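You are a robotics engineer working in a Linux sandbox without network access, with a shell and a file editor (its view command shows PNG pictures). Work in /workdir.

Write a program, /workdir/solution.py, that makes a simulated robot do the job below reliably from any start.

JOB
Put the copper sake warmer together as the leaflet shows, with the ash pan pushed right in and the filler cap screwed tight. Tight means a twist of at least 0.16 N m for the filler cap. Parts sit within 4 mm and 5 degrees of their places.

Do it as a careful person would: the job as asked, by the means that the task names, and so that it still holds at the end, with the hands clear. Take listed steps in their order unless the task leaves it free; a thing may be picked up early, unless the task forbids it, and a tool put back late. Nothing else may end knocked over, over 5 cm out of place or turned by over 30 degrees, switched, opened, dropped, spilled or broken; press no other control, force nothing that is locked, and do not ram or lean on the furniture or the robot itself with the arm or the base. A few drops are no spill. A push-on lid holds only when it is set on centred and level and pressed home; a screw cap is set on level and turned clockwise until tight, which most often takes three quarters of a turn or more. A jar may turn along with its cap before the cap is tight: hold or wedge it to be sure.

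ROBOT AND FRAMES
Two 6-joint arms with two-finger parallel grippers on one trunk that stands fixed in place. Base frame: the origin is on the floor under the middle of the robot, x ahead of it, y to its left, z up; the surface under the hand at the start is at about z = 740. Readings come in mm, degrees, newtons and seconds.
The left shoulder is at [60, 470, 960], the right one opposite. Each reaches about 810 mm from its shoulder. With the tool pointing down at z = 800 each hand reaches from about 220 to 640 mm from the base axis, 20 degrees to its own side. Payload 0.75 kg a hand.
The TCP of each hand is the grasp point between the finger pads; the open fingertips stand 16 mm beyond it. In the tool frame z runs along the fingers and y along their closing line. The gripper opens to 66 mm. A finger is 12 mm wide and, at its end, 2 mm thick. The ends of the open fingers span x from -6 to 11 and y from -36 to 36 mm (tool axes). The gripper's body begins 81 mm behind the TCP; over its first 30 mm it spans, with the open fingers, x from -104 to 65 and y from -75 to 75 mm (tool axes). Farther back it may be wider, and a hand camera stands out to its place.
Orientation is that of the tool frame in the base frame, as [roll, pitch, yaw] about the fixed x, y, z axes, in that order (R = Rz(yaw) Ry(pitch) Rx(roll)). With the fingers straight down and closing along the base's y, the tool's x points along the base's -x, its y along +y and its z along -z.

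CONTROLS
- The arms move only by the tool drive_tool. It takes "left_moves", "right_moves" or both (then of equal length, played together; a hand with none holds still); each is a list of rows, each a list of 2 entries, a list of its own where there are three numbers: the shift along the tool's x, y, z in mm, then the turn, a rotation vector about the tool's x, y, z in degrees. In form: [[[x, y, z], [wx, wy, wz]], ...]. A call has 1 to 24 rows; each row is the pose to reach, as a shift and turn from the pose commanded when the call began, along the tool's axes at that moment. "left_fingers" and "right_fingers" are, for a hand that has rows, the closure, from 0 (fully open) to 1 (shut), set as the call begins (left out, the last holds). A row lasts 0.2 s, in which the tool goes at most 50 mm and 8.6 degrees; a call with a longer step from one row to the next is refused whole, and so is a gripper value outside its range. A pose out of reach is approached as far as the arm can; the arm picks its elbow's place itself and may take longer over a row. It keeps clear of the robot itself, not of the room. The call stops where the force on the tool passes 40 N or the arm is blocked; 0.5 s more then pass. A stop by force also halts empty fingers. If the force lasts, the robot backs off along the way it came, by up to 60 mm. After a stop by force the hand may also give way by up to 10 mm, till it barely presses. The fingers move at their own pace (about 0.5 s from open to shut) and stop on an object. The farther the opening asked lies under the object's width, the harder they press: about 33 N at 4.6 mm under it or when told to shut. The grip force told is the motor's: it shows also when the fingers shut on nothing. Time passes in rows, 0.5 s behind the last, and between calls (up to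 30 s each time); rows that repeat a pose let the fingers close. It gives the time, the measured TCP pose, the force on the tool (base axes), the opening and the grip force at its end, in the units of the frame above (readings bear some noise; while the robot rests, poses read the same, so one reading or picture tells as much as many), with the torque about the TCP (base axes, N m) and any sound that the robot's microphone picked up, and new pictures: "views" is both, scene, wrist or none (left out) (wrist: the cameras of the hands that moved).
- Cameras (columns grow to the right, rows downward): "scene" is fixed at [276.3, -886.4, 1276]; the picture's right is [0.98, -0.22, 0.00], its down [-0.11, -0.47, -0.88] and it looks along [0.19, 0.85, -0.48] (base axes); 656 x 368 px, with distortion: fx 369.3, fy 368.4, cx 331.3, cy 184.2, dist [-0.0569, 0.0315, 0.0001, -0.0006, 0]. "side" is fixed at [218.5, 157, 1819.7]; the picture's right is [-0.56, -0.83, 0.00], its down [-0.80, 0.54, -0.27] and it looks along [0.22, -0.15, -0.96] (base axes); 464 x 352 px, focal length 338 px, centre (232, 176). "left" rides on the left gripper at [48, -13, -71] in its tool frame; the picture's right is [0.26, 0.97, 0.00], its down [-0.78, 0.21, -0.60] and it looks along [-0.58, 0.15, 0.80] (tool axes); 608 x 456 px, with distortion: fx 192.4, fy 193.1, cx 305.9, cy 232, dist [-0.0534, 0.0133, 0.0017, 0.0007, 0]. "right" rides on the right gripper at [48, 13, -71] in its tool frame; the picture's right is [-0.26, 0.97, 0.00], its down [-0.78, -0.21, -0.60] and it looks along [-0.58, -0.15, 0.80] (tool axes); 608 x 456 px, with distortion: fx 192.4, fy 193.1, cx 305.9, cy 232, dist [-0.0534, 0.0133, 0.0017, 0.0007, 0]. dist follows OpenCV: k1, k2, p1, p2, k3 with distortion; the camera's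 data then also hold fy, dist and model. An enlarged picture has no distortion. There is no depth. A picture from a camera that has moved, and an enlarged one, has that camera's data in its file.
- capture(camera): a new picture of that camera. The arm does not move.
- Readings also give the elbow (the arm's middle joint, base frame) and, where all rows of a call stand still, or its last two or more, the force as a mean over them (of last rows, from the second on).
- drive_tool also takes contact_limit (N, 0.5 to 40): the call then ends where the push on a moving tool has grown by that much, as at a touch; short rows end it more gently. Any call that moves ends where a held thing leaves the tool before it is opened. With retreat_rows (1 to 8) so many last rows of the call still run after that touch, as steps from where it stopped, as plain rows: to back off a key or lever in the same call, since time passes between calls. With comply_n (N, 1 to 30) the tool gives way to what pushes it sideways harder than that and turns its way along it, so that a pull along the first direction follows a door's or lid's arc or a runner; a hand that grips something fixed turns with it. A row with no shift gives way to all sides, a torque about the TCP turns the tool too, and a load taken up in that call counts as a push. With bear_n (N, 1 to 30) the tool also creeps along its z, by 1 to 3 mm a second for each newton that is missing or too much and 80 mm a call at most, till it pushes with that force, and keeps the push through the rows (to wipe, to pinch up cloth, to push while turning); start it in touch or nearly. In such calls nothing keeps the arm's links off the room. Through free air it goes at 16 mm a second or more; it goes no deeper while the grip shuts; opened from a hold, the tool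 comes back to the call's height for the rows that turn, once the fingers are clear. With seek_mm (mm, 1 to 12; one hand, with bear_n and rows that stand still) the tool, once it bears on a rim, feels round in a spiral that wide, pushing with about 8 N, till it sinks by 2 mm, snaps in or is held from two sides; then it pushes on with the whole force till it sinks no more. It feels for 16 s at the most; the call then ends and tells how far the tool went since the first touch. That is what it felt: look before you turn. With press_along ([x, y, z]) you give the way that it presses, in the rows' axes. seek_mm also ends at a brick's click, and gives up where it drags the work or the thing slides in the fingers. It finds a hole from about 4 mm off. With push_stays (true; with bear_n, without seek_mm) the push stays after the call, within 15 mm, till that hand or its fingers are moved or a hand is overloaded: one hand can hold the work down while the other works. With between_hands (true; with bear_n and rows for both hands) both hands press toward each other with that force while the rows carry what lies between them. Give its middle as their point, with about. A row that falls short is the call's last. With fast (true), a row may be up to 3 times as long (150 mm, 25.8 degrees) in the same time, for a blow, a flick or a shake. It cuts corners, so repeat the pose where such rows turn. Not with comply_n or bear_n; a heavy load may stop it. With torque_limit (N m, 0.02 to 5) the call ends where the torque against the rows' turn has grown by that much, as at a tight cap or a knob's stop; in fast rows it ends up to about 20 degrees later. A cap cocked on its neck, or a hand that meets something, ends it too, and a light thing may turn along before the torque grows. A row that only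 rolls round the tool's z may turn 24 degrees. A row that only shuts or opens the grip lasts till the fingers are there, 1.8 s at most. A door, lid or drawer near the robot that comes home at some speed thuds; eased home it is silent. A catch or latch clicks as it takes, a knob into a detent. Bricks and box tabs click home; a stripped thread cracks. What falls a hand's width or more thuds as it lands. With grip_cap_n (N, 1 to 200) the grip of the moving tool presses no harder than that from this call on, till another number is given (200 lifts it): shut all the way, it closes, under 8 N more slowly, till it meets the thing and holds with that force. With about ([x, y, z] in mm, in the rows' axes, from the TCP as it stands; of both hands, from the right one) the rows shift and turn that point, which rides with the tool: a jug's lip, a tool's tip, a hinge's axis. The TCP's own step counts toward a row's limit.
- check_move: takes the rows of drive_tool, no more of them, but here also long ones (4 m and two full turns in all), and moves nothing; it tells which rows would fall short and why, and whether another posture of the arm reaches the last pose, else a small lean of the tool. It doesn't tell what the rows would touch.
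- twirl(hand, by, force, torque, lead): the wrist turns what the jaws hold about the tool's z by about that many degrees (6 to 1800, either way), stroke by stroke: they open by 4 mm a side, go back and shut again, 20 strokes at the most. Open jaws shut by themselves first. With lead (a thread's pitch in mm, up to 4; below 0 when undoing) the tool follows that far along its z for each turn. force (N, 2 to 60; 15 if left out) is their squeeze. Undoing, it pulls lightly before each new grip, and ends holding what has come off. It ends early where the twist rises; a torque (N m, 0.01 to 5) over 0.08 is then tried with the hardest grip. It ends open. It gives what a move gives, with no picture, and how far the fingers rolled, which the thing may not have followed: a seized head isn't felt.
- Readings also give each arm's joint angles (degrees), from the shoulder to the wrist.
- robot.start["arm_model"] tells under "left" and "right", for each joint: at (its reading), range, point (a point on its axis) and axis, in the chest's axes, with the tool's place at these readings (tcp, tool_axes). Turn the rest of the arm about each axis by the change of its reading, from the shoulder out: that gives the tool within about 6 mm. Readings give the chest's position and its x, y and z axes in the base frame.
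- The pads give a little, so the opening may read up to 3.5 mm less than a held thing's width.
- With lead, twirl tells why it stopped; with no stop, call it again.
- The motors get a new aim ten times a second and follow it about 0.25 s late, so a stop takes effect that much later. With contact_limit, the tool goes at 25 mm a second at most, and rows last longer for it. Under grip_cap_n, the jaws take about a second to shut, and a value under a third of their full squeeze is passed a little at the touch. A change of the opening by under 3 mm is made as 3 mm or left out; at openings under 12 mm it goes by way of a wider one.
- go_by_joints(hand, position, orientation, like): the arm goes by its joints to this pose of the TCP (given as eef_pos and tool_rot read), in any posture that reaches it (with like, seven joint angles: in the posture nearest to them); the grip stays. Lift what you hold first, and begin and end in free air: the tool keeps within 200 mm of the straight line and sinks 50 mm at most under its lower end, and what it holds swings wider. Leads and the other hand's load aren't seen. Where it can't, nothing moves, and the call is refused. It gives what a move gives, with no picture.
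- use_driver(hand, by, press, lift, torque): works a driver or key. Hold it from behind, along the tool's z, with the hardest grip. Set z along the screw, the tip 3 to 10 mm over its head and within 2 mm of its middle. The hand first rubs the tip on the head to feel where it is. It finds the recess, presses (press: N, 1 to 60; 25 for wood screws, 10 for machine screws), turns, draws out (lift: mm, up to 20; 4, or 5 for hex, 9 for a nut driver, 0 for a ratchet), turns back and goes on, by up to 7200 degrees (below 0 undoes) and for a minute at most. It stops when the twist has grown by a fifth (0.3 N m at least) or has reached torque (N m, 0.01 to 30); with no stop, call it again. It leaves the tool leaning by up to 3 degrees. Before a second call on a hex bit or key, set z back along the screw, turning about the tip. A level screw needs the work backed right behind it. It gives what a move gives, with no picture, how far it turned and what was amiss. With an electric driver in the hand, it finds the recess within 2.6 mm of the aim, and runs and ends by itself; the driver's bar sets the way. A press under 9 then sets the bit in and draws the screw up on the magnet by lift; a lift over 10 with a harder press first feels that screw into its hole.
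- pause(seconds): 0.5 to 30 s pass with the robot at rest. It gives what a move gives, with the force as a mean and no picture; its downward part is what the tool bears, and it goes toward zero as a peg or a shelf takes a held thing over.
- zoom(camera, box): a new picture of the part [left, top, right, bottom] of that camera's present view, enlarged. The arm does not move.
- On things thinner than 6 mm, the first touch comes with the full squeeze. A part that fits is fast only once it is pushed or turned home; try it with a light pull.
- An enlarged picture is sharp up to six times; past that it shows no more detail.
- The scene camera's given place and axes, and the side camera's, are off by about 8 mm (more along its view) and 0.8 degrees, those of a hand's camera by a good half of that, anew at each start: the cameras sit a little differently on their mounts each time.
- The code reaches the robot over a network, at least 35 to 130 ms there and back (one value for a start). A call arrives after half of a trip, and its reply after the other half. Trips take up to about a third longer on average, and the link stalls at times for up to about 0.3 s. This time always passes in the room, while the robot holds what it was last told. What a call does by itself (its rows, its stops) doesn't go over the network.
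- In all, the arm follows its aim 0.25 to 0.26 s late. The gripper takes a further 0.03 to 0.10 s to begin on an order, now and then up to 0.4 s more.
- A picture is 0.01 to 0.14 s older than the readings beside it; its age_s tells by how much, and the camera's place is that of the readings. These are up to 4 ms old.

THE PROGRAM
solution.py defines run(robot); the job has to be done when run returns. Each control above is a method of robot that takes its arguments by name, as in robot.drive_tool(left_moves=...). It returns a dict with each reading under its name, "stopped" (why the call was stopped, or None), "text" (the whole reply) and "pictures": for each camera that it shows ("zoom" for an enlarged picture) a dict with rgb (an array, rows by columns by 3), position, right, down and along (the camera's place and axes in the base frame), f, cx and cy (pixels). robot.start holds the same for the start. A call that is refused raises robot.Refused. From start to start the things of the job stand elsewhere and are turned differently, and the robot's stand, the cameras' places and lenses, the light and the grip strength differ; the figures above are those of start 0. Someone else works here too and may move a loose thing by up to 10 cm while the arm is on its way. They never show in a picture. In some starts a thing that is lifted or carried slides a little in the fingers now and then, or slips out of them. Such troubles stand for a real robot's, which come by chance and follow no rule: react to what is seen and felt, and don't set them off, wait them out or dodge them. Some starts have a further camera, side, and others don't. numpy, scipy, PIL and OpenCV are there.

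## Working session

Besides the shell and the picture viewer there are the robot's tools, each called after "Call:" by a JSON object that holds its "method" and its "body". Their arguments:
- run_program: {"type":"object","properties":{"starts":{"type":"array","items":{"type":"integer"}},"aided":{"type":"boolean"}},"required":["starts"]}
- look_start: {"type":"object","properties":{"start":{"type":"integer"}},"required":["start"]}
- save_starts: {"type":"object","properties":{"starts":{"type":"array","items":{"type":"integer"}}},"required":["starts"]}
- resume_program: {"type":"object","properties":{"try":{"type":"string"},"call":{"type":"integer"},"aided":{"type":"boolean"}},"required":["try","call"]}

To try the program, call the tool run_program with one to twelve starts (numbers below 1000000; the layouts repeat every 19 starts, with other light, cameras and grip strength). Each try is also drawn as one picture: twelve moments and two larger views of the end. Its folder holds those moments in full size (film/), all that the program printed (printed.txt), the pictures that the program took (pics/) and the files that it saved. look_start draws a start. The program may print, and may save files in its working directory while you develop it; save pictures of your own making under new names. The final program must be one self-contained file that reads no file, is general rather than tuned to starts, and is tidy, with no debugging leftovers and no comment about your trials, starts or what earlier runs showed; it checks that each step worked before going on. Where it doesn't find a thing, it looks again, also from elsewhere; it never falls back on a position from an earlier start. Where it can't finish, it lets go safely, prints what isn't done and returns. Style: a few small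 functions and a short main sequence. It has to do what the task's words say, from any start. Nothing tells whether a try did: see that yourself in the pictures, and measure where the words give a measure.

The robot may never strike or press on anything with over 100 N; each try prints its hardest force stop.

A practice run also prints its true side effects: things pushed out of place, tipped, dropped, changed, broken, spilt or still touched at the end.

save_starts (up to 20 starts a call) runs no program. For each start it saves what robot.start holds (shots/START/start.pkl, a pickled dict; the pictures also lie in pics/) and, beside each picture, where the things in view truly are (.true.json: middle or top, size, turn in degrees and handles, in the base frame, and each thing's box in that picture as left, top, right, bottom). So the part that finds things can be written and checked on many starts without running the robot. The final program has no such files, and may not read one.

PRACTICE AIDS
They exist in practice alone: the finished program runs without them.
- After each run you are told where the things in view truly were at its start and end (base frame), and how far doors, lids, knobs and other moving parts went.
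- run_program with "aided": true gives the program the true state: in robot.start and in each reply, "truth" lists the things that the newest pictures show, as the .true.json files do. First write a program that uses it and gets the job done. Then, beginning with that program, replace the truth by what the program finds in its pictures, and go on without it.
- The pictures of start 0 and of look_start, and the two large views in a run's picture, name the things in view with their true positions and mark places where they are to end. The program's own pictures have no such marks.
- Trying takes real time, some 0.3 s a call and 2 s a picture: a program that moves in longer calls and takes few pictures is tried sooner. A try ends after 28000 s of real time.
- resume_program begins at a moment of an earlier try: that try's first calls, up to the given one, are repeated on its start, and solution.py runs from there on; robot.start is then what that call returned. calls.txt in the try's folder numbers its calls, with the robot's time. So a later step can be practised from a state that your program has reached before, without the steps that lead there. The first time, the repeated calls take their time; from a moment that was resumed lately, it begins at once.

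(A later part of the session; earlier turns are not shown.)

```bash
cd /workdir && sed -n 900,1280p solution.py
```

```text
    def match(self, view, thing, enough=0.4, least=25):
        """Corrects the belief by a thing in a view, if it is there."""
        share, lesson = self.compare(view, thing, least)
        if share is None or share < enough:
            return False
        self.belief.learn(*lesson)
        view.T = view.arm.camera.world
        return True

    def replay(self, views):
        """Goes through earlier views, each with its arm as it was read then."""
        for view in views:
            view.arm.recall(*view.reading)
            view.T = view.arm.camera.world
            yield view
        for arm in self.arms:
            arm.recall(*arm.latest)

    def support(self, part, T, views, doubt):
        """How well the nearest views bear out that the part stands at about T."""
        part.stand(T, doubt)
        middle = T[:3, 3] + UP * part.level
        views = sorted((view for view in views if view.shows(middle)), key=lambda view: norm(view.T[:3, 3] - middle))
        shares = [self.compare(view, part)[0] for view in self.replay(views[:4])]
        shares = [share for share in shares if share is not None]
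        return (sum(shares) + 0.1) / (len(shares) + 0.3)

    def vacant(self, T):
        return all(outside(other.corners, T[:2, 3]) > 12 for other in self.known() if other.carrier is None)

    def discover(self, part, tours, enough, stances=1):
        """Searches each tour's views for a part on the table, and takes the best sighting if that is good."""
        part.found, blur, sightings = False, 2 if part is self.body else 1, []
        for fallen, views in itertools.product(range(stances), tours):
            part.assume(fallen)
            places = [spot for spot in spots(views, part, (200, -640), (320, 640), blur) if self.vacant(spot[1])][:6]
            for merit, T in places:
                sightings.append((merit / 2 + self.support(part, T, views, 6 * blur), (fallen, views, T)))
        score, sighting = best(sightings)
        if score > enough:
            part.found, (fallen, views, T) = True, sighting
            part.assume(fallen)
            part.stand(T, 6 * blur)
            for view in self.replay(views):
                self.match(view, part)
        return part.found

    def tour(self, arm, stations):
        """Pictures from several stations, each matched with the things that are known."""
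        views, side = [], np.sign(arm.shoulder[1])
        for x, y, z, yaw, tilt in stations + self.whim * RANDOM.uniform(-1, 1, 5) * (15, 25, 0, 10, 0):
            arm.travel(tool_pose((x, y * side, z), yaw * side, tilt), SAFE)
            views.append(arm.view())
            for thing in [arm.fingers] + self.known():
                self.match(views[-1], thing, 0.55)
        return views

    def survey(self):
        """Finds the body, learns the arms' errors from it, and finds the other parts and the table's ends."""
        views = []
        for arm in self.arms:
            self.clear_for(arm)
            for station in STATIONS:
                views += self.tour(arm, [station])
                if not self.body.found:
                    self.discover(self.body, [views[-1:]], 0.6)
        for view in self.replay(views):
            self.match(view, self.body, 0.55)
        for part in self.parts:
            if not (part.found or self.discover(part, [views], 0.65)):
                self.search(part)
        self.ends = table_ends(views, np.vstack([part.corners for part in self.parts]))

    def openness(self, part, views, end):
        """Whether the front or back end of a lying part is its mouth, which has a deep shadow inside the rim."""
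        rim, vote = Shape().ring(0.9 * part.level, 0), 0
        for view in self.replay(views):
            T = inv(view.T) @ part.world @ part.frame @ pose(UP * (1 + end) * part.shape.corners[:, 0].max())
            points = visible(view, rim, T, self.screens(view.arm, part))[:, :3]
            if len(points) == len(rim.edges) and end * unit(inv(T)[:3, 3])[2] > 0.15:
                inner, outer = sample(view.rgb, view.pixels(apply(T, [0.72 * points, points]))).mean(2) + 0.5
                vote += 0.35 - np.percentile(inner, 15) / np.median(outer)
        return vote

    def search(self, part):
        """Looks for a part round its last place, then all over the table, first with the nearer hand."""
        part.found, last = False, part.world[:3, 3]
        for arm in sorted((arm for arm in self.arms if not arm.load), key=lambda arm: norm(arm.shoulder - last)):
            self.clear_for(arm)
            x, y = np.clip(last[0], 400, 650), np.clip(last[1] * np.sign(arm.shoulder[1]), -50, 500)
            near = self.tour(arm, np.add(ROUND_A_PLACE, (x, y, 0, 0, 0)))
            if self.discover(part, [near], 0.75):
                return
            views = near + self.tour(arm, np.add(STATIONS, (-20, 40, 0, 10, 5)))
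            if self.discover(part, [near, views], 0.62, len(part.stances)):
                hollow = part.fallen and part in (self.pot, *self.beakers)
                if hollow and self.openness(part, views, 1) < self.openness(part, views, -1):
                    part.stand(part.world @ pose(turn=180 * UP), 4)
                return
        part.stand(pose(last), 20)
        raise Setback(f"the {part.name} is not to be found")

    def clear_for(self, worker):
        """Takes every arm but the worker out of the way."""
        for arm in self.arms:
            rest = tool_pose((300, arm.shoulder[1], 1050), 0, 0)
            if arm is not worker and norm(twist(arm.world, rest)[:3]) > 80:
                arm.travel(rest, SAFE)

    def recognise(self, view, thing, doubt, enough, needed):
        """Matches a thing that may have moved a little or, if much of it shows and fits clearly better, a lot."""
        before, trials = self.belief.P, []
        for widen, least, handicap in ((doubt, 14, 0), (4, 65, 0.06), (12, 65, 0.1)):
            self.belief.P = before.copy()
            thing.loosen(widen)
            share, lesson = self.compare(view, thing, least)
            if share is not None:
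                trials.append((share - handicap, (self.belief.P, lesson)))
                if share > 0.6:
                    break
        share, choice = best(trials)
        self.belief.P = choice[0] if share >= enough else before
        if share >= enough:
            self.belief.learn(*choice[1])
        elif needed or len(trials) > 1:
            raise Missing(thing)

    def look(self, arm, part, points, doubt=1.0, enough=0.4, host=None):
        """Corrects the belief by a close picture of a part, and of a host with all that it sits in, if they show."""
        view, hosts = arm.view(points), []
        while host is not None:
            host, hosts = host.carrier, [host] + hosts
        self.match(view, arm.fingers)
        for thing in sorted(hosts + [part], key=lambda thing: isinstance(thing.carrier, Part)):
            if thing is part or thing.carrier is None:
                self.recognise(view, thing, doubt, enough, thing is part)
            else:
                thing.loosen(0.1)
                self.match(view, thing, enough, 14)
        return view


# ---------------------------------------------------------------- handling

PINCH = np.array([2.2, 0, 11])
STAND = (186, 855)  # x and z of the front edge of the robot's stand, with a margin


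def grasp_pose(hold, tilt):
    banked = pose(hold.point, UP * hold.heading) @ pose(turn=(hold.bank, 0, 0))
    return banked @ tool_pose(-hold.deeper * UP, 0, tilt) @ pose(-PINCH)


def comfort(scene, arm, T, opening, part, hover, leeway=0):
    """How well the hand can stand at T, and hover off it; minus infinity out of reach or against something."""
    back = T @ pose(-35 * UP)
    slack = min(arm.slack(T), arm.slack(back), arm.slack(pose(hover) @ T)) - 8 + leeway
    bend, askew = arm.posture(T)
    if slack < 0 or bend < 0.17 or abs(arm.swivel(T)) > 150:
        return -np.inf
    if any(arm.posture(raised(T, height))[1] > 150 for height in range(0, 250, 50)):
        return -np.inf
    points = np.vstack([apply(place, hand_points(opening)) for place in (T, back)])
    robot = [np.maximum(*(points[:, ::2] - STAND).T), norm((points - arm.shoulder)[:, :2], axis=1) - 140]
    others = [other.clearance(points) for other in scene.known() if other is not part]
    room = np.minimum(points[:, 2] - TABLE + max(leeway, 0), np.min(robot + others, 0) + leeway)
    strain = np.exp(-room.clip(0) / 5).sum() + 3 * np.exp(-slack / 20) + askew / 60 + abs(tilt_of(T) - 15) / 30
    return -strain - 3 * np.exp(-bend / 0.15) if room.min() > 0 else -np.inf


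def grasps(part, tilts):
    return [(hold, grasp_pose(hold, tilt)) for hold in part.holds for tilt in tilts if tilt in hold.tilts]


def choose_grasp(scene, arm, part, goals, hover, tilts):
    """The grasp that suits both where the part stands and one of the goals."""
    def options():
        for hold, G in grasps(part, tilts):
            here, turn = best((comfort(scene, arm, part.world @ turn @ G, hold.opening, part, 45 * UP), turn)
                              for turn in part.turns)
            if here > -np.inf:
                there = max(comfort(scene, arm, goal @ G, hold.opening, part, hover) for goal in goals)
                yield here + there + RANDOM.normal(0, scene.whim), (hold, turn, G)
    return best(options())


def astray(thing, T, way=UP):
    """How far the corners of a thing lie from their places at T, mainly across the way."""
    miss = apply(T, thing.shape.corners[:16]) - apply(thing.world, thing.shape.corners[:16])
    return norm(miss - 0.7 * np.outer(miss @ way, way), axis=1).max()


def bring(thing, T, within=np.inf, way=UP, tries=4, speed=60):
    """Moves what an arm carries to T, and corrects till the readings agree."""
    for _ in range(tries):
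        thing.carrier.move(T @ inv(thing.T), speed)
        if astray(thing, T, way) < within:
            return


def take(scene, arm, part, hold, grasp):
    """Closes the fingers on a part, looking at it on the way there."""
    arm.grip(hold.opening)
    above = (TOP if part is scene.body else part.height) - hold.point[2]
    before = grasp @ pose(-UP * min(36, (above + 13) / -grasp[2, 2]))
    arm.travel(raised(part.world @ before, 40), SAFE)
    scene.look(arm, part, np.vstack([part.corners, around(arm.world[:3, 3], 30)]), 2, 0.5)
    for _ in range(3):
        bring(arm.fingers, part.world @ before)
        scene.look(arm, part, around(apply(part.world @ grasp, PINCH), 45), 0.3, 0.45)
        if astray(arm.fingers, part.world @ before, arm.world[:3, 2]) < 3:
            break
    bring(arm.fingers, part.world @ grasp, 1.5, tries=3, speed=40)
    if norm(twist(arm.fingers.world, part.world @ grasp)[:3]) > 6:
        raise Setback(f"the hand does not get to the {part.name}")
    arm.grip(0)
    if not -4.2 < arm.opening - hold.width < 4:
        raise Setback(f"the fingers missed the {part.name}")


def let_go(arm, opening):
    arm.move(arm.world)
    arm.grip(opening)
    arm.move(arm.within_reach(raised(arm.world @ pose(-35 * UP), 10)), 60)


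def seize(scene, arm, part, goals, hover, tilts):
    ease, choice = choose_grasp(scene, arm, part, goals, hover, tilts)
    if ease == -np.inf:
        raise Unreachable(part)
    part.hold, turn, grasp = choice
    scene.clear_for(arm)
    take(scene, arm, part, part.hold, turn @ grasp)
    if part.carrier is None:
        part.origin = part.world @ turn
    part.put(part.world @ turn, (1.5, 1.5, 1.5, 2, 2, 0.01), arm)


def pick_up(scene, arm, part, goals, hover, tilts):
    seize(scene, arm, part, goals, hover, tilts)
    arm.move(arm.within_reach(raised(arm.world, 60)), 60)
    if not part.fallen:
        scene.look(arm, part, part.corners)


def choose_goal(scene, part, goals, hover):
    """The goal that suits the grasp as it has turned out."""
    return best((comfort(scene, part.carrier, goal @ inv(part.T), part.hold.opening, part, hover, 5), goal)
                for goal in goals)


def carry(scene, part, goals, hover):
    """Brings a held part to hover off the goal that suits its arm best, and gives that goal."""
    scene.clear_for(part.carrier)
    _, goal = choose_goal(scene, part, goals, hover)
    tallest = max(other.corners[:, 2].max() for other in scene.known() if other is not part)
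    room = 90 if part.fallen else 30  # a fallen part may swing down in the fingers
    part.carrier.travel(pose(hover) @ goal @ inv(part.T), tallest + part.hold.point[2] + room)
    return goal


def handy(scene, part, T):
    """Whether the arm that is to fit the part can well take it at T."""
    leeway = -8 if part.fallen else 0
    return any(comfort(scene, part.arm, T @ turn @ G, hold.opening, part, 45 * UP, leeway) > -8
               for hold, G in grasps(part, part.tilts) for turn in part.turns)


def free_spots(scene, part, lane):
    """Places on the table outside the lane, in easy reach of the arm that is to fit the part, each with its turns."""
    others = [(lane, 45)] + [(other.corners, 28) for other in scene.known() if other is not part]

    def free(points):
        x, y = points.T[:2]
        return (x.min() > STAND[0] + 15 and min(scene.ends) + 10 < y.min() and y.max() < max(scene.ends) - 10
                and all(min(outside(other, points), outside(points, other)) > room for other, room in others))

    grid = [np.array((x, y, TABLE)) for x in range(260, 620, 20) for y in range(-700, 700, 20)]
    grid = [spot for spot in grid if 320 < norm((spot - part.arm.shoulder)[:2]) < 540 and outside(lane, spot) > 70]
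    tried = []
    for spot in sorted(grid, key=lambda spot: norm(spot - part.world[:3, 3])):
        if len(tried) < 25 and all(norm(spot - other) > 35 for other in tried):
            goals = [pose(spot) @ turn for turn in TURNS]
            goals = [goal for goal in goals if free(apply(goal, part.shape.corners))]
            tried += [spot] * bool(goals)
            goals = [goal for goal in goals if handy(scene, part, goal if part.period else goals[0])]
            if goals:
                yield goals


def put_down(scene, part, goals):
    part.origin = choose_goal(scene, part, goals, 25 * UP)[1]
    arm, goal = part.carrier, carry(scene, part, [part.origin], 25 * UP)
    scene.look(arm, part, part.corners)
    bring(part, goal, speed=40)
    part.stand(part.world, 2)
    let_go(arm, part.hold.opening)
    scene.look(arm, part, around(goal[:3, 3], part.radius + 20))


def set_aside(scene, part, lane):
    """Moves a part to a free spot outside the lane, if a hand can take it."""
    for goals in free_spots(scene, part, lane):
        ease, arm = best((choose_grasp(scene, arm, part, goals, 25 * UP, STEEP_TILTS)[0], arm) for arm in scene.arms)
        if ease > -np.inf:
            pick_up(scene, arm, part, goals, 25 * UP, STEEP_TILTS)
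            return put_down(scene, part, goals)


def pan_lane(T):
    """The body at T with the room that the ash pan needs before it."""
    return apply(T, [(-125, 70, 0), (180, 70, 0), (180, -70, 0), (-35, -230, 0), (-125, -230, 0)])


def make_room(scene, part):
    """Moves the nearest loose neighbour away from a part."""
    loose = [other for other in scene.parts[1:] if other is not part and other.carrier is None and not other.foot]
    nearness, neighbour = best((-outside(part.corners, other.corners), other) for other in loose)
    if nearness > -70:
        free_hands(scene)
        set_aside(scene, neighbour, np.vstack([pan_lane(scene.body.world), part.corners]))


def turn_up(scene, part):
    """Turns a fallen part a quarter back where it lies, or at a better spot if no grasp suits both ends there."""
    turns = [turn @ part.stances[part.back].frame @ inv(part.frame) for turn in TURNS]
    free_hands(scene)
    if choose_grasp(scene, part.arm, part, [part.world @ turn for turn in turns], 25 * UP, part.tilts)[0] == -np.inf:
        set_aside(scene, part, pan_lane(scene.body.world))
    pick_up(scene, part.arm, part, [part.world @ turn for turn in turns], 25 * UP, part.tilts)
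    part.assume(part.back)
    part.hold = part.hold._replace(point=UP * part.height / 2)
    part.put(part.world, (4, 4, 4, 6, 6, 0.01), part.arm)
    put_down(scene, part, [part.origin @ turn for turn in TURNS])


def fetch(scene, part, host, place, hover):
    """Brings a part to hover off its place in the host, by way of a nearer spot if no grasp suits both ends."""
    while part.fallen:
        turn_up(scene, part)
    goals = [host.world @ place @ turn for turn in part.turns]
    if part.carrier is not part.arm or choose_goal(scene, part, goals, hover)[0] == -np.inf:
        free_hands(scene)
        if choose_grasp(scene, part.arm, part, goals, hover, part.tilts)[0] == -np.inf and not part.foot:
            set_aside(scene, part, pan_lane(scene.body.world))
        pick_up(scene, part.arm, part, goals, hover, part.tilts)
    return inv(host.world) @ carry(scene, part, [host.world @ place @ turn for turn in part.turns], hover)


def free_hands(scene):
    """Stands whatever the hands hold back where it was taken from."""
    for part in [arm.load for arm in scene.arms if arm.load]:
        put_down(scene, part, [part.origin])


# ---------------------------------------------------------------- drawing the body within reach

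def workplace(T):
    """The nearest pose of the body at which both arms reach all its openings."""
    x, y, yaw = np.clip((*T[:2, 3], heading(T[:, 0])), (462, 3, -118), (475, 28, -108))
    return pose((x, y, TABLE), UP * yaw)


def remoteness(T):
    ends = [(-125, 0, 0), (125, 0, 0)]
    return norm(apply(T, ends) - apply(workplace(T), ends), axis=1).mean()


def slid(T, point, shift):
    """Where the body comes to when one of its points is pulled straight by shift."""
    for _ in range(5):
        lever = T[:3, :3] @ point * [1, 1, 0]
        turn = np.degrees(np.cross(lever, shift / 5) / (135 ** 2 + lever @ lever))
        T = pose(T[:3, 3] + lever + shift / 5, turn) @ pose(-T[:3, 3] - lever) @ T
    return T


def swept(body, hold, shift):
    """The table that a pull and the ash pan after it need."""
    way = [apply(slid(body.world, hold.point, shift * share), body.shape.corners) for share in (0, 0.5, 1)]
```

```bash
cd /workdir && sed -n 1280,1630p solution.py
```

```text
    way = [apply(slid(body.world, hold.point, shift * share), body.shape.corners) for share in (0, 0.5, 1)]
    return np.vstack(way + [pan_lane(workplace(body.world))])


def in_the_way(scene, lane):
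    """The loose parts in a lane. The wide, low ones need more room for the hand that is to take them."""
    return [part for part in scene.parts[1:] if part.carrier is None and not part.foot
            and outside(lane, part.corners) < (45 if part in (scene.pan, scene.cover) else 12)]


def pulls(scene):
    """Ways to take the body by a wall and pull it, each with its merit."""
    body = scene.body
    for arm, hold, share, aside in itertools.product(scene.arms, body.holds, (1.1, 1, 0.7, 0.4), (-30, 0, 30)):
        shift = share * (apply(workplace(body.world), hold.point) - apply(body.world, hold.point)) + [0, aside, 0]
        end = slid(body.world, hold.point, shift)
        ease, grasp = best((sum(comfort(scene, arm, T @ G, hold.opening, body, 35 * UP) for T in (body.world, end)), G)
                           for G in (grasp_pose(hold, tilt) for tilt in TILTS))
        clutter = sum(part.height for part in in_the_way(scene, swept(body, hold, shift)))
        yield 3 * (ease + RANDOM.normal(0, scene.whim)) - remoteness(end) - 0.2 * clutter, (arm, hold, grasp, shift)


def overlook(scene, arm):
    """Looks at the whole body from above."""
    scene.clear_for(arm)
    arm.travel(tool_pose(apply(scene.body.world, (0, -70, 280)), -30 * np.sign(arm.shoulder[1]), 15), SAFE)
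    scene.look(arm, scene.body, scene.body.corners, enough=0.55)


def pull(scene, arm, hold, grasp, shift):
    """Pulls the body by a wall, with a lift that keeps it from tipping."""
    body = scene.body
    scene.clear_for(arm)
    take(scene, arm, body, hold, grasp)
    start = body.world
    for share in (0.5, 1):
        end = slid(start, hold.point, shift * share)
        arm.move(end @ grasp, 50, force=6.5 * unit(shift) + 7 * UP)
    body.stand(pose(arm.world[:3, 3] - (end @ grasp)[:3, 3]) @ end, 10)
    let_go(arm, hold.opening)
    overlook(scene, arm)


def draw_near(scene, within):
    """Clears the table before the body and pulls the body there, as its openings lie beyond the arms' reach."""
    grill = scene.grill
    for _ in range(5):
        merit, choice = best(pulls(scene)) if remoteness(scene.body.world) > within else (-np.inf, None)
        if merit == -np.inf:
            return
        free_hands(scene)
        arm, hold, grasp, shift = choice
        lane = swept(scene.body, hold, shift)
        for part in in_the_way(scene, lane):
            set_aside(scene, part, lane)
        if grill.carrier is None and not handy(scene, grill, grill.world):
            set_aside(scene, grill, lane)  # the body would bar the low hand that has to take it by a leg
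        pull(scene, arm, hold, grasp, shift)


# ---------------------------------------------------------------- the leaflet's steps

TIGHT = 0.16
RED_ARC = 80  # the heading of the red arc's middle on the thermometer's dial
PRESS = Hold((-42, 42, TOP + 7), 168, 0, 0)  # shut fingers on the body's top, in line with the ash pan


def nose(part, way):
    """The part's foremost corners along the way; of a round part, their middle."""
    ahead = part.shape.corners @ way
    corners = part.shape.corners[ahead > ahead.max() - 1.5]
    return corners if part.period else corners.mean(0, keepdims=True)


def shortfall(part, host, goal, way):
    """How far the nose of a part lies beside its goal in the host, and how far short of it."""
    miss = apply(goal, nose(part, way)) - apply(inv(host.world) @ part.world, nose(part, way))
    return norm(miss - np.outer(miss @ way, way), axis=1).max(), (miss @ way).max()


def watch(scene, part, host, goal, eyes, doubt):
    for eye in eyes:
        scene.look(eye, part, apply(host.world @ goal, part.shape.corners), doubt, host=host)


def back_off(part, host, way):
    """Draws a held part straight back, so that it comes free of any rim."""
    part.carrier.move(pose(-10 * host.world[:3, :3] @ way) @ part.carrier.world, 30)


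def line_up(scene, part, host, mouth, way, eyes, within):
    """Steps a held part up to the pose mouth of its host, looking before each step."""
    before = np.inf
    for step in range(12):
        watch(scene, part, host, mouth, eyes, 0.15)
        beside, short = shortfall(part, host, mouth, way)
        if beside < within + 0.015 * step ** 2 and short < 5:
            return
        if part.carrier.slack(host.world @ mouth @ inv(part.T)) < -5:
            break
        if beside > max(3, 0.8 * before):
            back_off(part, host, way)
            beside, short = np.inf, short + 15
        bring(part, host.world @ pose(-max(2.5, short * 0.4) * way) @ mouth, speed=30)
        before = beside
    raise Setback(f"the {part.name} does not line up")


def push(part, goal, force, speed=20):
    part.carrier.move(goal @ inv(part.T), speed, force)


def enter(scene, part, host, mouth, way, eyes, within, force=2.5, corner=0 * UP):
    """Gets the nose of a held part into its opening, and tries again a little aside if it meets the rim.

    A wide part first dips the given corner in, and slides against the walls there.
    """
    def press(goal, lean):
        push(part, host.world @ goal, host.world[:3, :3] @ (force * way + lean * corner), 8)

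    for attempt in range(8):
        aside = np.cross(way, RANDOM.normal(0, 0.25 * min(attempt, 3), 3)) - 4.5 * corner
        start = pose(aside) @ mouth @ pose(turn=2.5 * np.cross(corner, way))
        line_up(scene, part, host, start, way, eyes, within)
        if corner.any():
            press(pose(2 * way) @ start, 0)
            press(pose(2 * way + 5 * corner) @ start, 3.5)
        press(pose((6 if corner.any() else 4) * way) @ mouth, 2.5)
        watch(scene, part, host, mouth, eyes[:1], 0.7)
        if shortfall(part, host, mouth, way)[1] < -3.2:
            return
        back_off(part, host, way)
        part.loosen(0.7)
    raise Setback(f"the {part.name} does not go in")


def sink(part, host, place, depth):
    """Lowers a part whose nose is in. Where it catches it is swayed; if that does not help, it is drawn out again."""
    outward = heading(part.world[:3, 3] - part.carrier.shoulder)
    sways = [pose(turn=UP * (outward + 90 * k))[:3, 0] for k in range(1, 9)]
    for height in np.linspace(-2, depth - 16, int(depth / 22) + 1)[::-1]:
        goal = raised(place, height)
        push(part, host.world @ goal, -UP, 30)
        while shortfall(part, host, goal, -UP)[1] > 7:
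            if not sways:
                bring(part, host.world @ raised(place, depth + 25), speed=30)
                part.loosen(2)
                raise Setback(f"the {part.name} binds")
            side = sways.pop()
            push(part, pose(2.5 * side + 2 * UP) @ host.world @ goal, 1.5 * side - 2 * UP, 10)


def sits(scene, part, host, place, way, margin):
    """Whether a look at a part, with a margin round it, finds it at its place."""
    part.put(host.world @ place, (*(1 + 3 * abs(way)), 1, 1, 0.01), host)
    scene.look(part.arm, part, np.vstack([around(point, margin) for point in part.corners]), 0.3, host=host)
    return max(shortfall(part, host, place, way)) < 3 and norm(gap(place, part.T)[3:]) < 4


def leave(scene, part, host, place, way=-UP):
    """Lets go of a part and sees that it sits at its place; in doubt it looks again from higher up."""
    arm, part.shape = part.arm, part.seated
    part.put(host.world @ place, (1, 1, 1, 1, 1, 0.01), host)
    let_go(arm, part.hold.opening)
    if not sits(scene, part, host, place, way, 25):
        arm.move(arm.within_reach(raised(arm.world, 50)))
        if not sits(scene, part, host, place, way, 80):
            raise Setback(f"the {part.name} does not sit in its place")


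def seat(scene, part, host, place, depth, corner=0 * UP):
    """Lowers a part by depth into its place in the host. A wide part first uncovers the corner it is to dip into."""
    place = fetch(scene, part, host, place, host.world[:3, :3] @ ((depth + 25) * UP - 45 * corner))
    scene.look(part.arm, part, np.vstack([part.corners, host.corners]), host=host)
    enter(scene, part, host, raised(place, depth), -UP, [part.arm], 0.9 + norm(corner) / 2, corner=corner)
    sink(part, host, place, depth)
    leave(scene, part, host, place)


def shove(scene, pan, body, place, way):
    """Pushes the tight pan in till it goes no farther, harder while it lags, as the right hand holds the body down."""
    arm, helper, held, force = pan.carrier, scene.right, inv(pan.T), 6
    left = [np.inf, np.inf, shortfall(pan, body, place, way)[1]]
    while len(left) < 25 and left[-1] > (6 if left[-3] - left[-1] < 1.2 else 1.6):
        aim, ahead = max(left[-1] - (14 if 19 < left[-1] < 88 else 6), -1), body.world[:3, :3] @ way
        if not helper.pressing:
            helper.move(helper.world, force=-22 * UP - 4 * ahead)
        arm.move(body.world @ pose(-aim * way) @ place @ held, 12, force * ahead)
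        scene.look(helper, body, apply(body.world, around((-60, 0, TOP), 70)), 0.5)
        scene.look(arm, pan, pan.corners, 0.5)
        left.append(shortfall(pan, body, place, way)[1])
        force = np.clip(force + 0.5 * (left[-1] - aim), 0, 20)
    if left[-1] > 6:
        raise Setback("the ash pan sticks")


def slide_in(scene):
    """Sets the ash pan into its slot under the eye of the other hand, and pushes it home."""
    pan, body, arm, helper = scene.pan, scene.body, scene.left, scene.right
    place, way = pose((FIRE_HOLE, -47.4, 12.6)), np.array([0.0, 1, 0])
    if pan.carrier is body:
        seize(scene, arm, pan, [body.world @ place], 0 * UP, pan.tilts)
    else:
        fetch(scene, pan, body, place, body.world[:3, :3] @ (-120 * way + 60 * UP))
    try:
        if shortfall(pan, body, place, way)[1] > 100:
            helper.grip(66)
            helper.travel(tool_pose(apply(body.world, (35, -130, 120)), heading(body.world[:, 0]) + 160, 30), SAFE)
            scene.look(helper, body, apply(body.world, around((FIRE_HOLE, -70, 40), 70)))
            bring(pan, body.world @ pose(-112 * way) @ place)
            enter(scene, pan, body, pose(-100 * way - 0.4 * UP) @ place, way, [helper, arm], 1.3, force=1.5)
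        take(scene, helper, body, PRESS, grasp_pose(PRESS, 38))
        shove(scene, pan, body, place, way)
    except Setback as setback:
        if shortfall(pan, body, place, way)[1] > 91:
            bring(pan, body.world @ pose(-115 * way) @ place, speed=30)
            raise
        pan.put(pan.world, (1, 5, 1, 1, 1, 1), body)
        raise Setback(setback) from None
    try:
        leave(scene, pan, body, place, way)
    finally:
        let_go(helper, 30)


def stand_thermometer(scene):
    """Finds the red arc on the dial, which is to face the beakers, and stands the thermometer in the cover."""
    part, arm = scene.thermometer, scene.left
    if not arm.load:
        scene.clear_for(arm)
        arm.travel(tool_pose(part.world[:3, 3] + (-40, 0, 190), 0, 25), SAFE)
    view = scene.look(arm, part, part.corners, 2)
    ring = Shape(0.3).ring(11.3, 84).edges[:, :3]
    tone = sample(view.tone, view.pixels(apply(inv(arm.camera.world) @ part.world, ring))[None])[0]
    red = tone[:, 0] - tone[:, 1]
    part.T = part.T @ pose(turn=UP * (heading(ring[red > (red.max() + np.median(red)) / 2].mean(0)) - RED_ARC))
    seat(scene, part, scene.cover, pose((*PROBE_HOLE, -60)), 70)


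def tighten(arm):
    """Turns on in small steps, till the twist is well over what counts as tight or the fingers slip."""
    twists = [0]
    while max(twists) < 2 * TIGHT and len(twists) <= 12:
        twists.append(arm.spin(4)[arm.name + "_wrist_torque"][2])
    return max(twists) > 1.5 * TIGHT


def turn_tight(scene, cap, arm):
    """The first stroke is never forced: a cap that binds there is cocked, and settles when it is let go."""
    for stroke in range(9):
        if arm.spin(115 - arm.wrist, torque_limit=0.12)["stopped"] and stroke and tighten(arm):
            return
        arm.grip(cap.hold.opening)
        arm.spin(-145 - arm.wrist, 23)
        scene.look(arm, cap, around(cap.world[:3, 3], 35), 0.5, host=scene.body)
        bring(arm.fingers, tool_pose(apply(cap.world, 22 * UP), heading(arm.world[:, 1]) - 90, 0), 1.2, tries=3)
        arm.grip(0)
    raise Setback("the filler cap does not come tight")


def screw_on(scene):
    """Sets the cap on the neck and turns it stroke by stroke till it is tight."""
    cap, body, arm, place = scene.cap, scene.body, scene.right, pose((NECK, 0, 127.5))
    if cap.carrier is body:
        seize(scene, arm, cap, [cap.world], 0 * UP, cap.tilts)
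    else:
        place = fetch(scene, cap, body, place, 36 * UP)
        enter(scene, cap, body, raised(place, 10.7), -UP, [arm], 0.7)
        push(cap, body.world @ raised(place, 2), -2 * UP)
    cap.put(cap.world, (0.5, 0.5, 1, 0.5, 0.5, 0.01), body)
    try:
        turn_tight(scene, cap, arm)
    finally:
        arm.grip(cap.hold.opening)
        arm.spin(-arm.wrist, 23)
    leave(scene, cap, body, place)


def recover(scene, setback):
    """Draws back the empty hands, finds again what has moved or gone missing, and keeps the body within reach."""
    if isinstance(setback, Missing):
        lost = setback.part
        if lost.carrier in scene.arms and lost.carrier.grips(lost):
            bring(lost, carry(scene, lost, [lost.origin], 25 * UP), speed=40)
        lost.stand(lost.world, 20)
        lost.found = False
    for arm in scene.arms:
        if not arm.load and arm.world[2, 3] < SAFE - 20:
            let_go(arm, min(66, max(arm.opening + 16, 50)))
        if max(abs(arm.roll), abs(arm.wrist)) > 160:
            arm.unwind()
    if scene.body.found and not isinstance(setback, Missing):
        overlook(scene, scene.right if scene.left.load else scene.left)
    for part in scene.parts:
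        if not part.found:
            scene.search(part)
    if isinstance(setback, Unreachable):
        make_room(scene, setback.part)
    if scene.cover.carrier is not scene.body:
        draw_near(scene, 30)


def steps(scene):
    body, cover = scene.body, scene.cover
    yield "finding the parts", scene.survey
    yield "the body", partial(draw_near, scene, 12)
    yield "the ash pan", partial(slide_in, scene)
    yield "the fire pot", partial(seat, scene, scene.pot, body, pose((FIRE_HOLE, 0, 66)), 60)
    yield "the briquette", partial(seat, scene, scene.briquette, scene.pot, pose(46 * UP), 30)
    yield "the grill", partial(seat, scene, scene.grill, body, pose((FIRE_HOLE, 0, 110)), 16)
    yield "the bath cover", partial(seat, scene, cover, body, pose((BATH, 0, 119)), 7, unit(np.array([-1, -1, 0])))
    for beaker, well in zip(scene.beakers, WELLS):
        yield "a beaker", partial(seat, scene, beaker, cover, pose((*well, -75.5)), 85.5)
    for lid, beaker in zip(scene.lids, scene.beakers):
        yield "a beaker lid", partial(seat, scene, lid, beaker, pose(109 * UP), 7)
    yield "the thermometer", partial(stand_thermometer, scene)
    yield "the filler cap", partial(screw_on, scene)


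def persist(scene, step, tries=8):
    """Tries a step, with ever more varied grasps, till it has worked. Gives the last setback if it never does."""
    setback = None
    for attempt in range(tries):
        scene.whim = 0.4 * min(attempt, 4)
        try:
            if setback:
                print(f"Trying again, as {setback}.")
                recover(scene, setback)
            step()
            return None
        except (Setback, scene.robot.Refused, np.linalg.LinAlgError) as trouble:
            setback = trouble
    return setback


def withdraw(scene):
    free_hands(scene)
    scene.clear_for(None)


def run(robot):
    scene = Scene(robot)
    job = list(steps(scene))
    for done, (_, step) in enumerate(job):
        setback = persist(scene, step)
        if setback:
            print(f"Stopped, as {setback}. Not done:", ", ".join(name for name, _ in job[done:]))
            break
    persist(scene, partial(withdraw, scene), 2)
```

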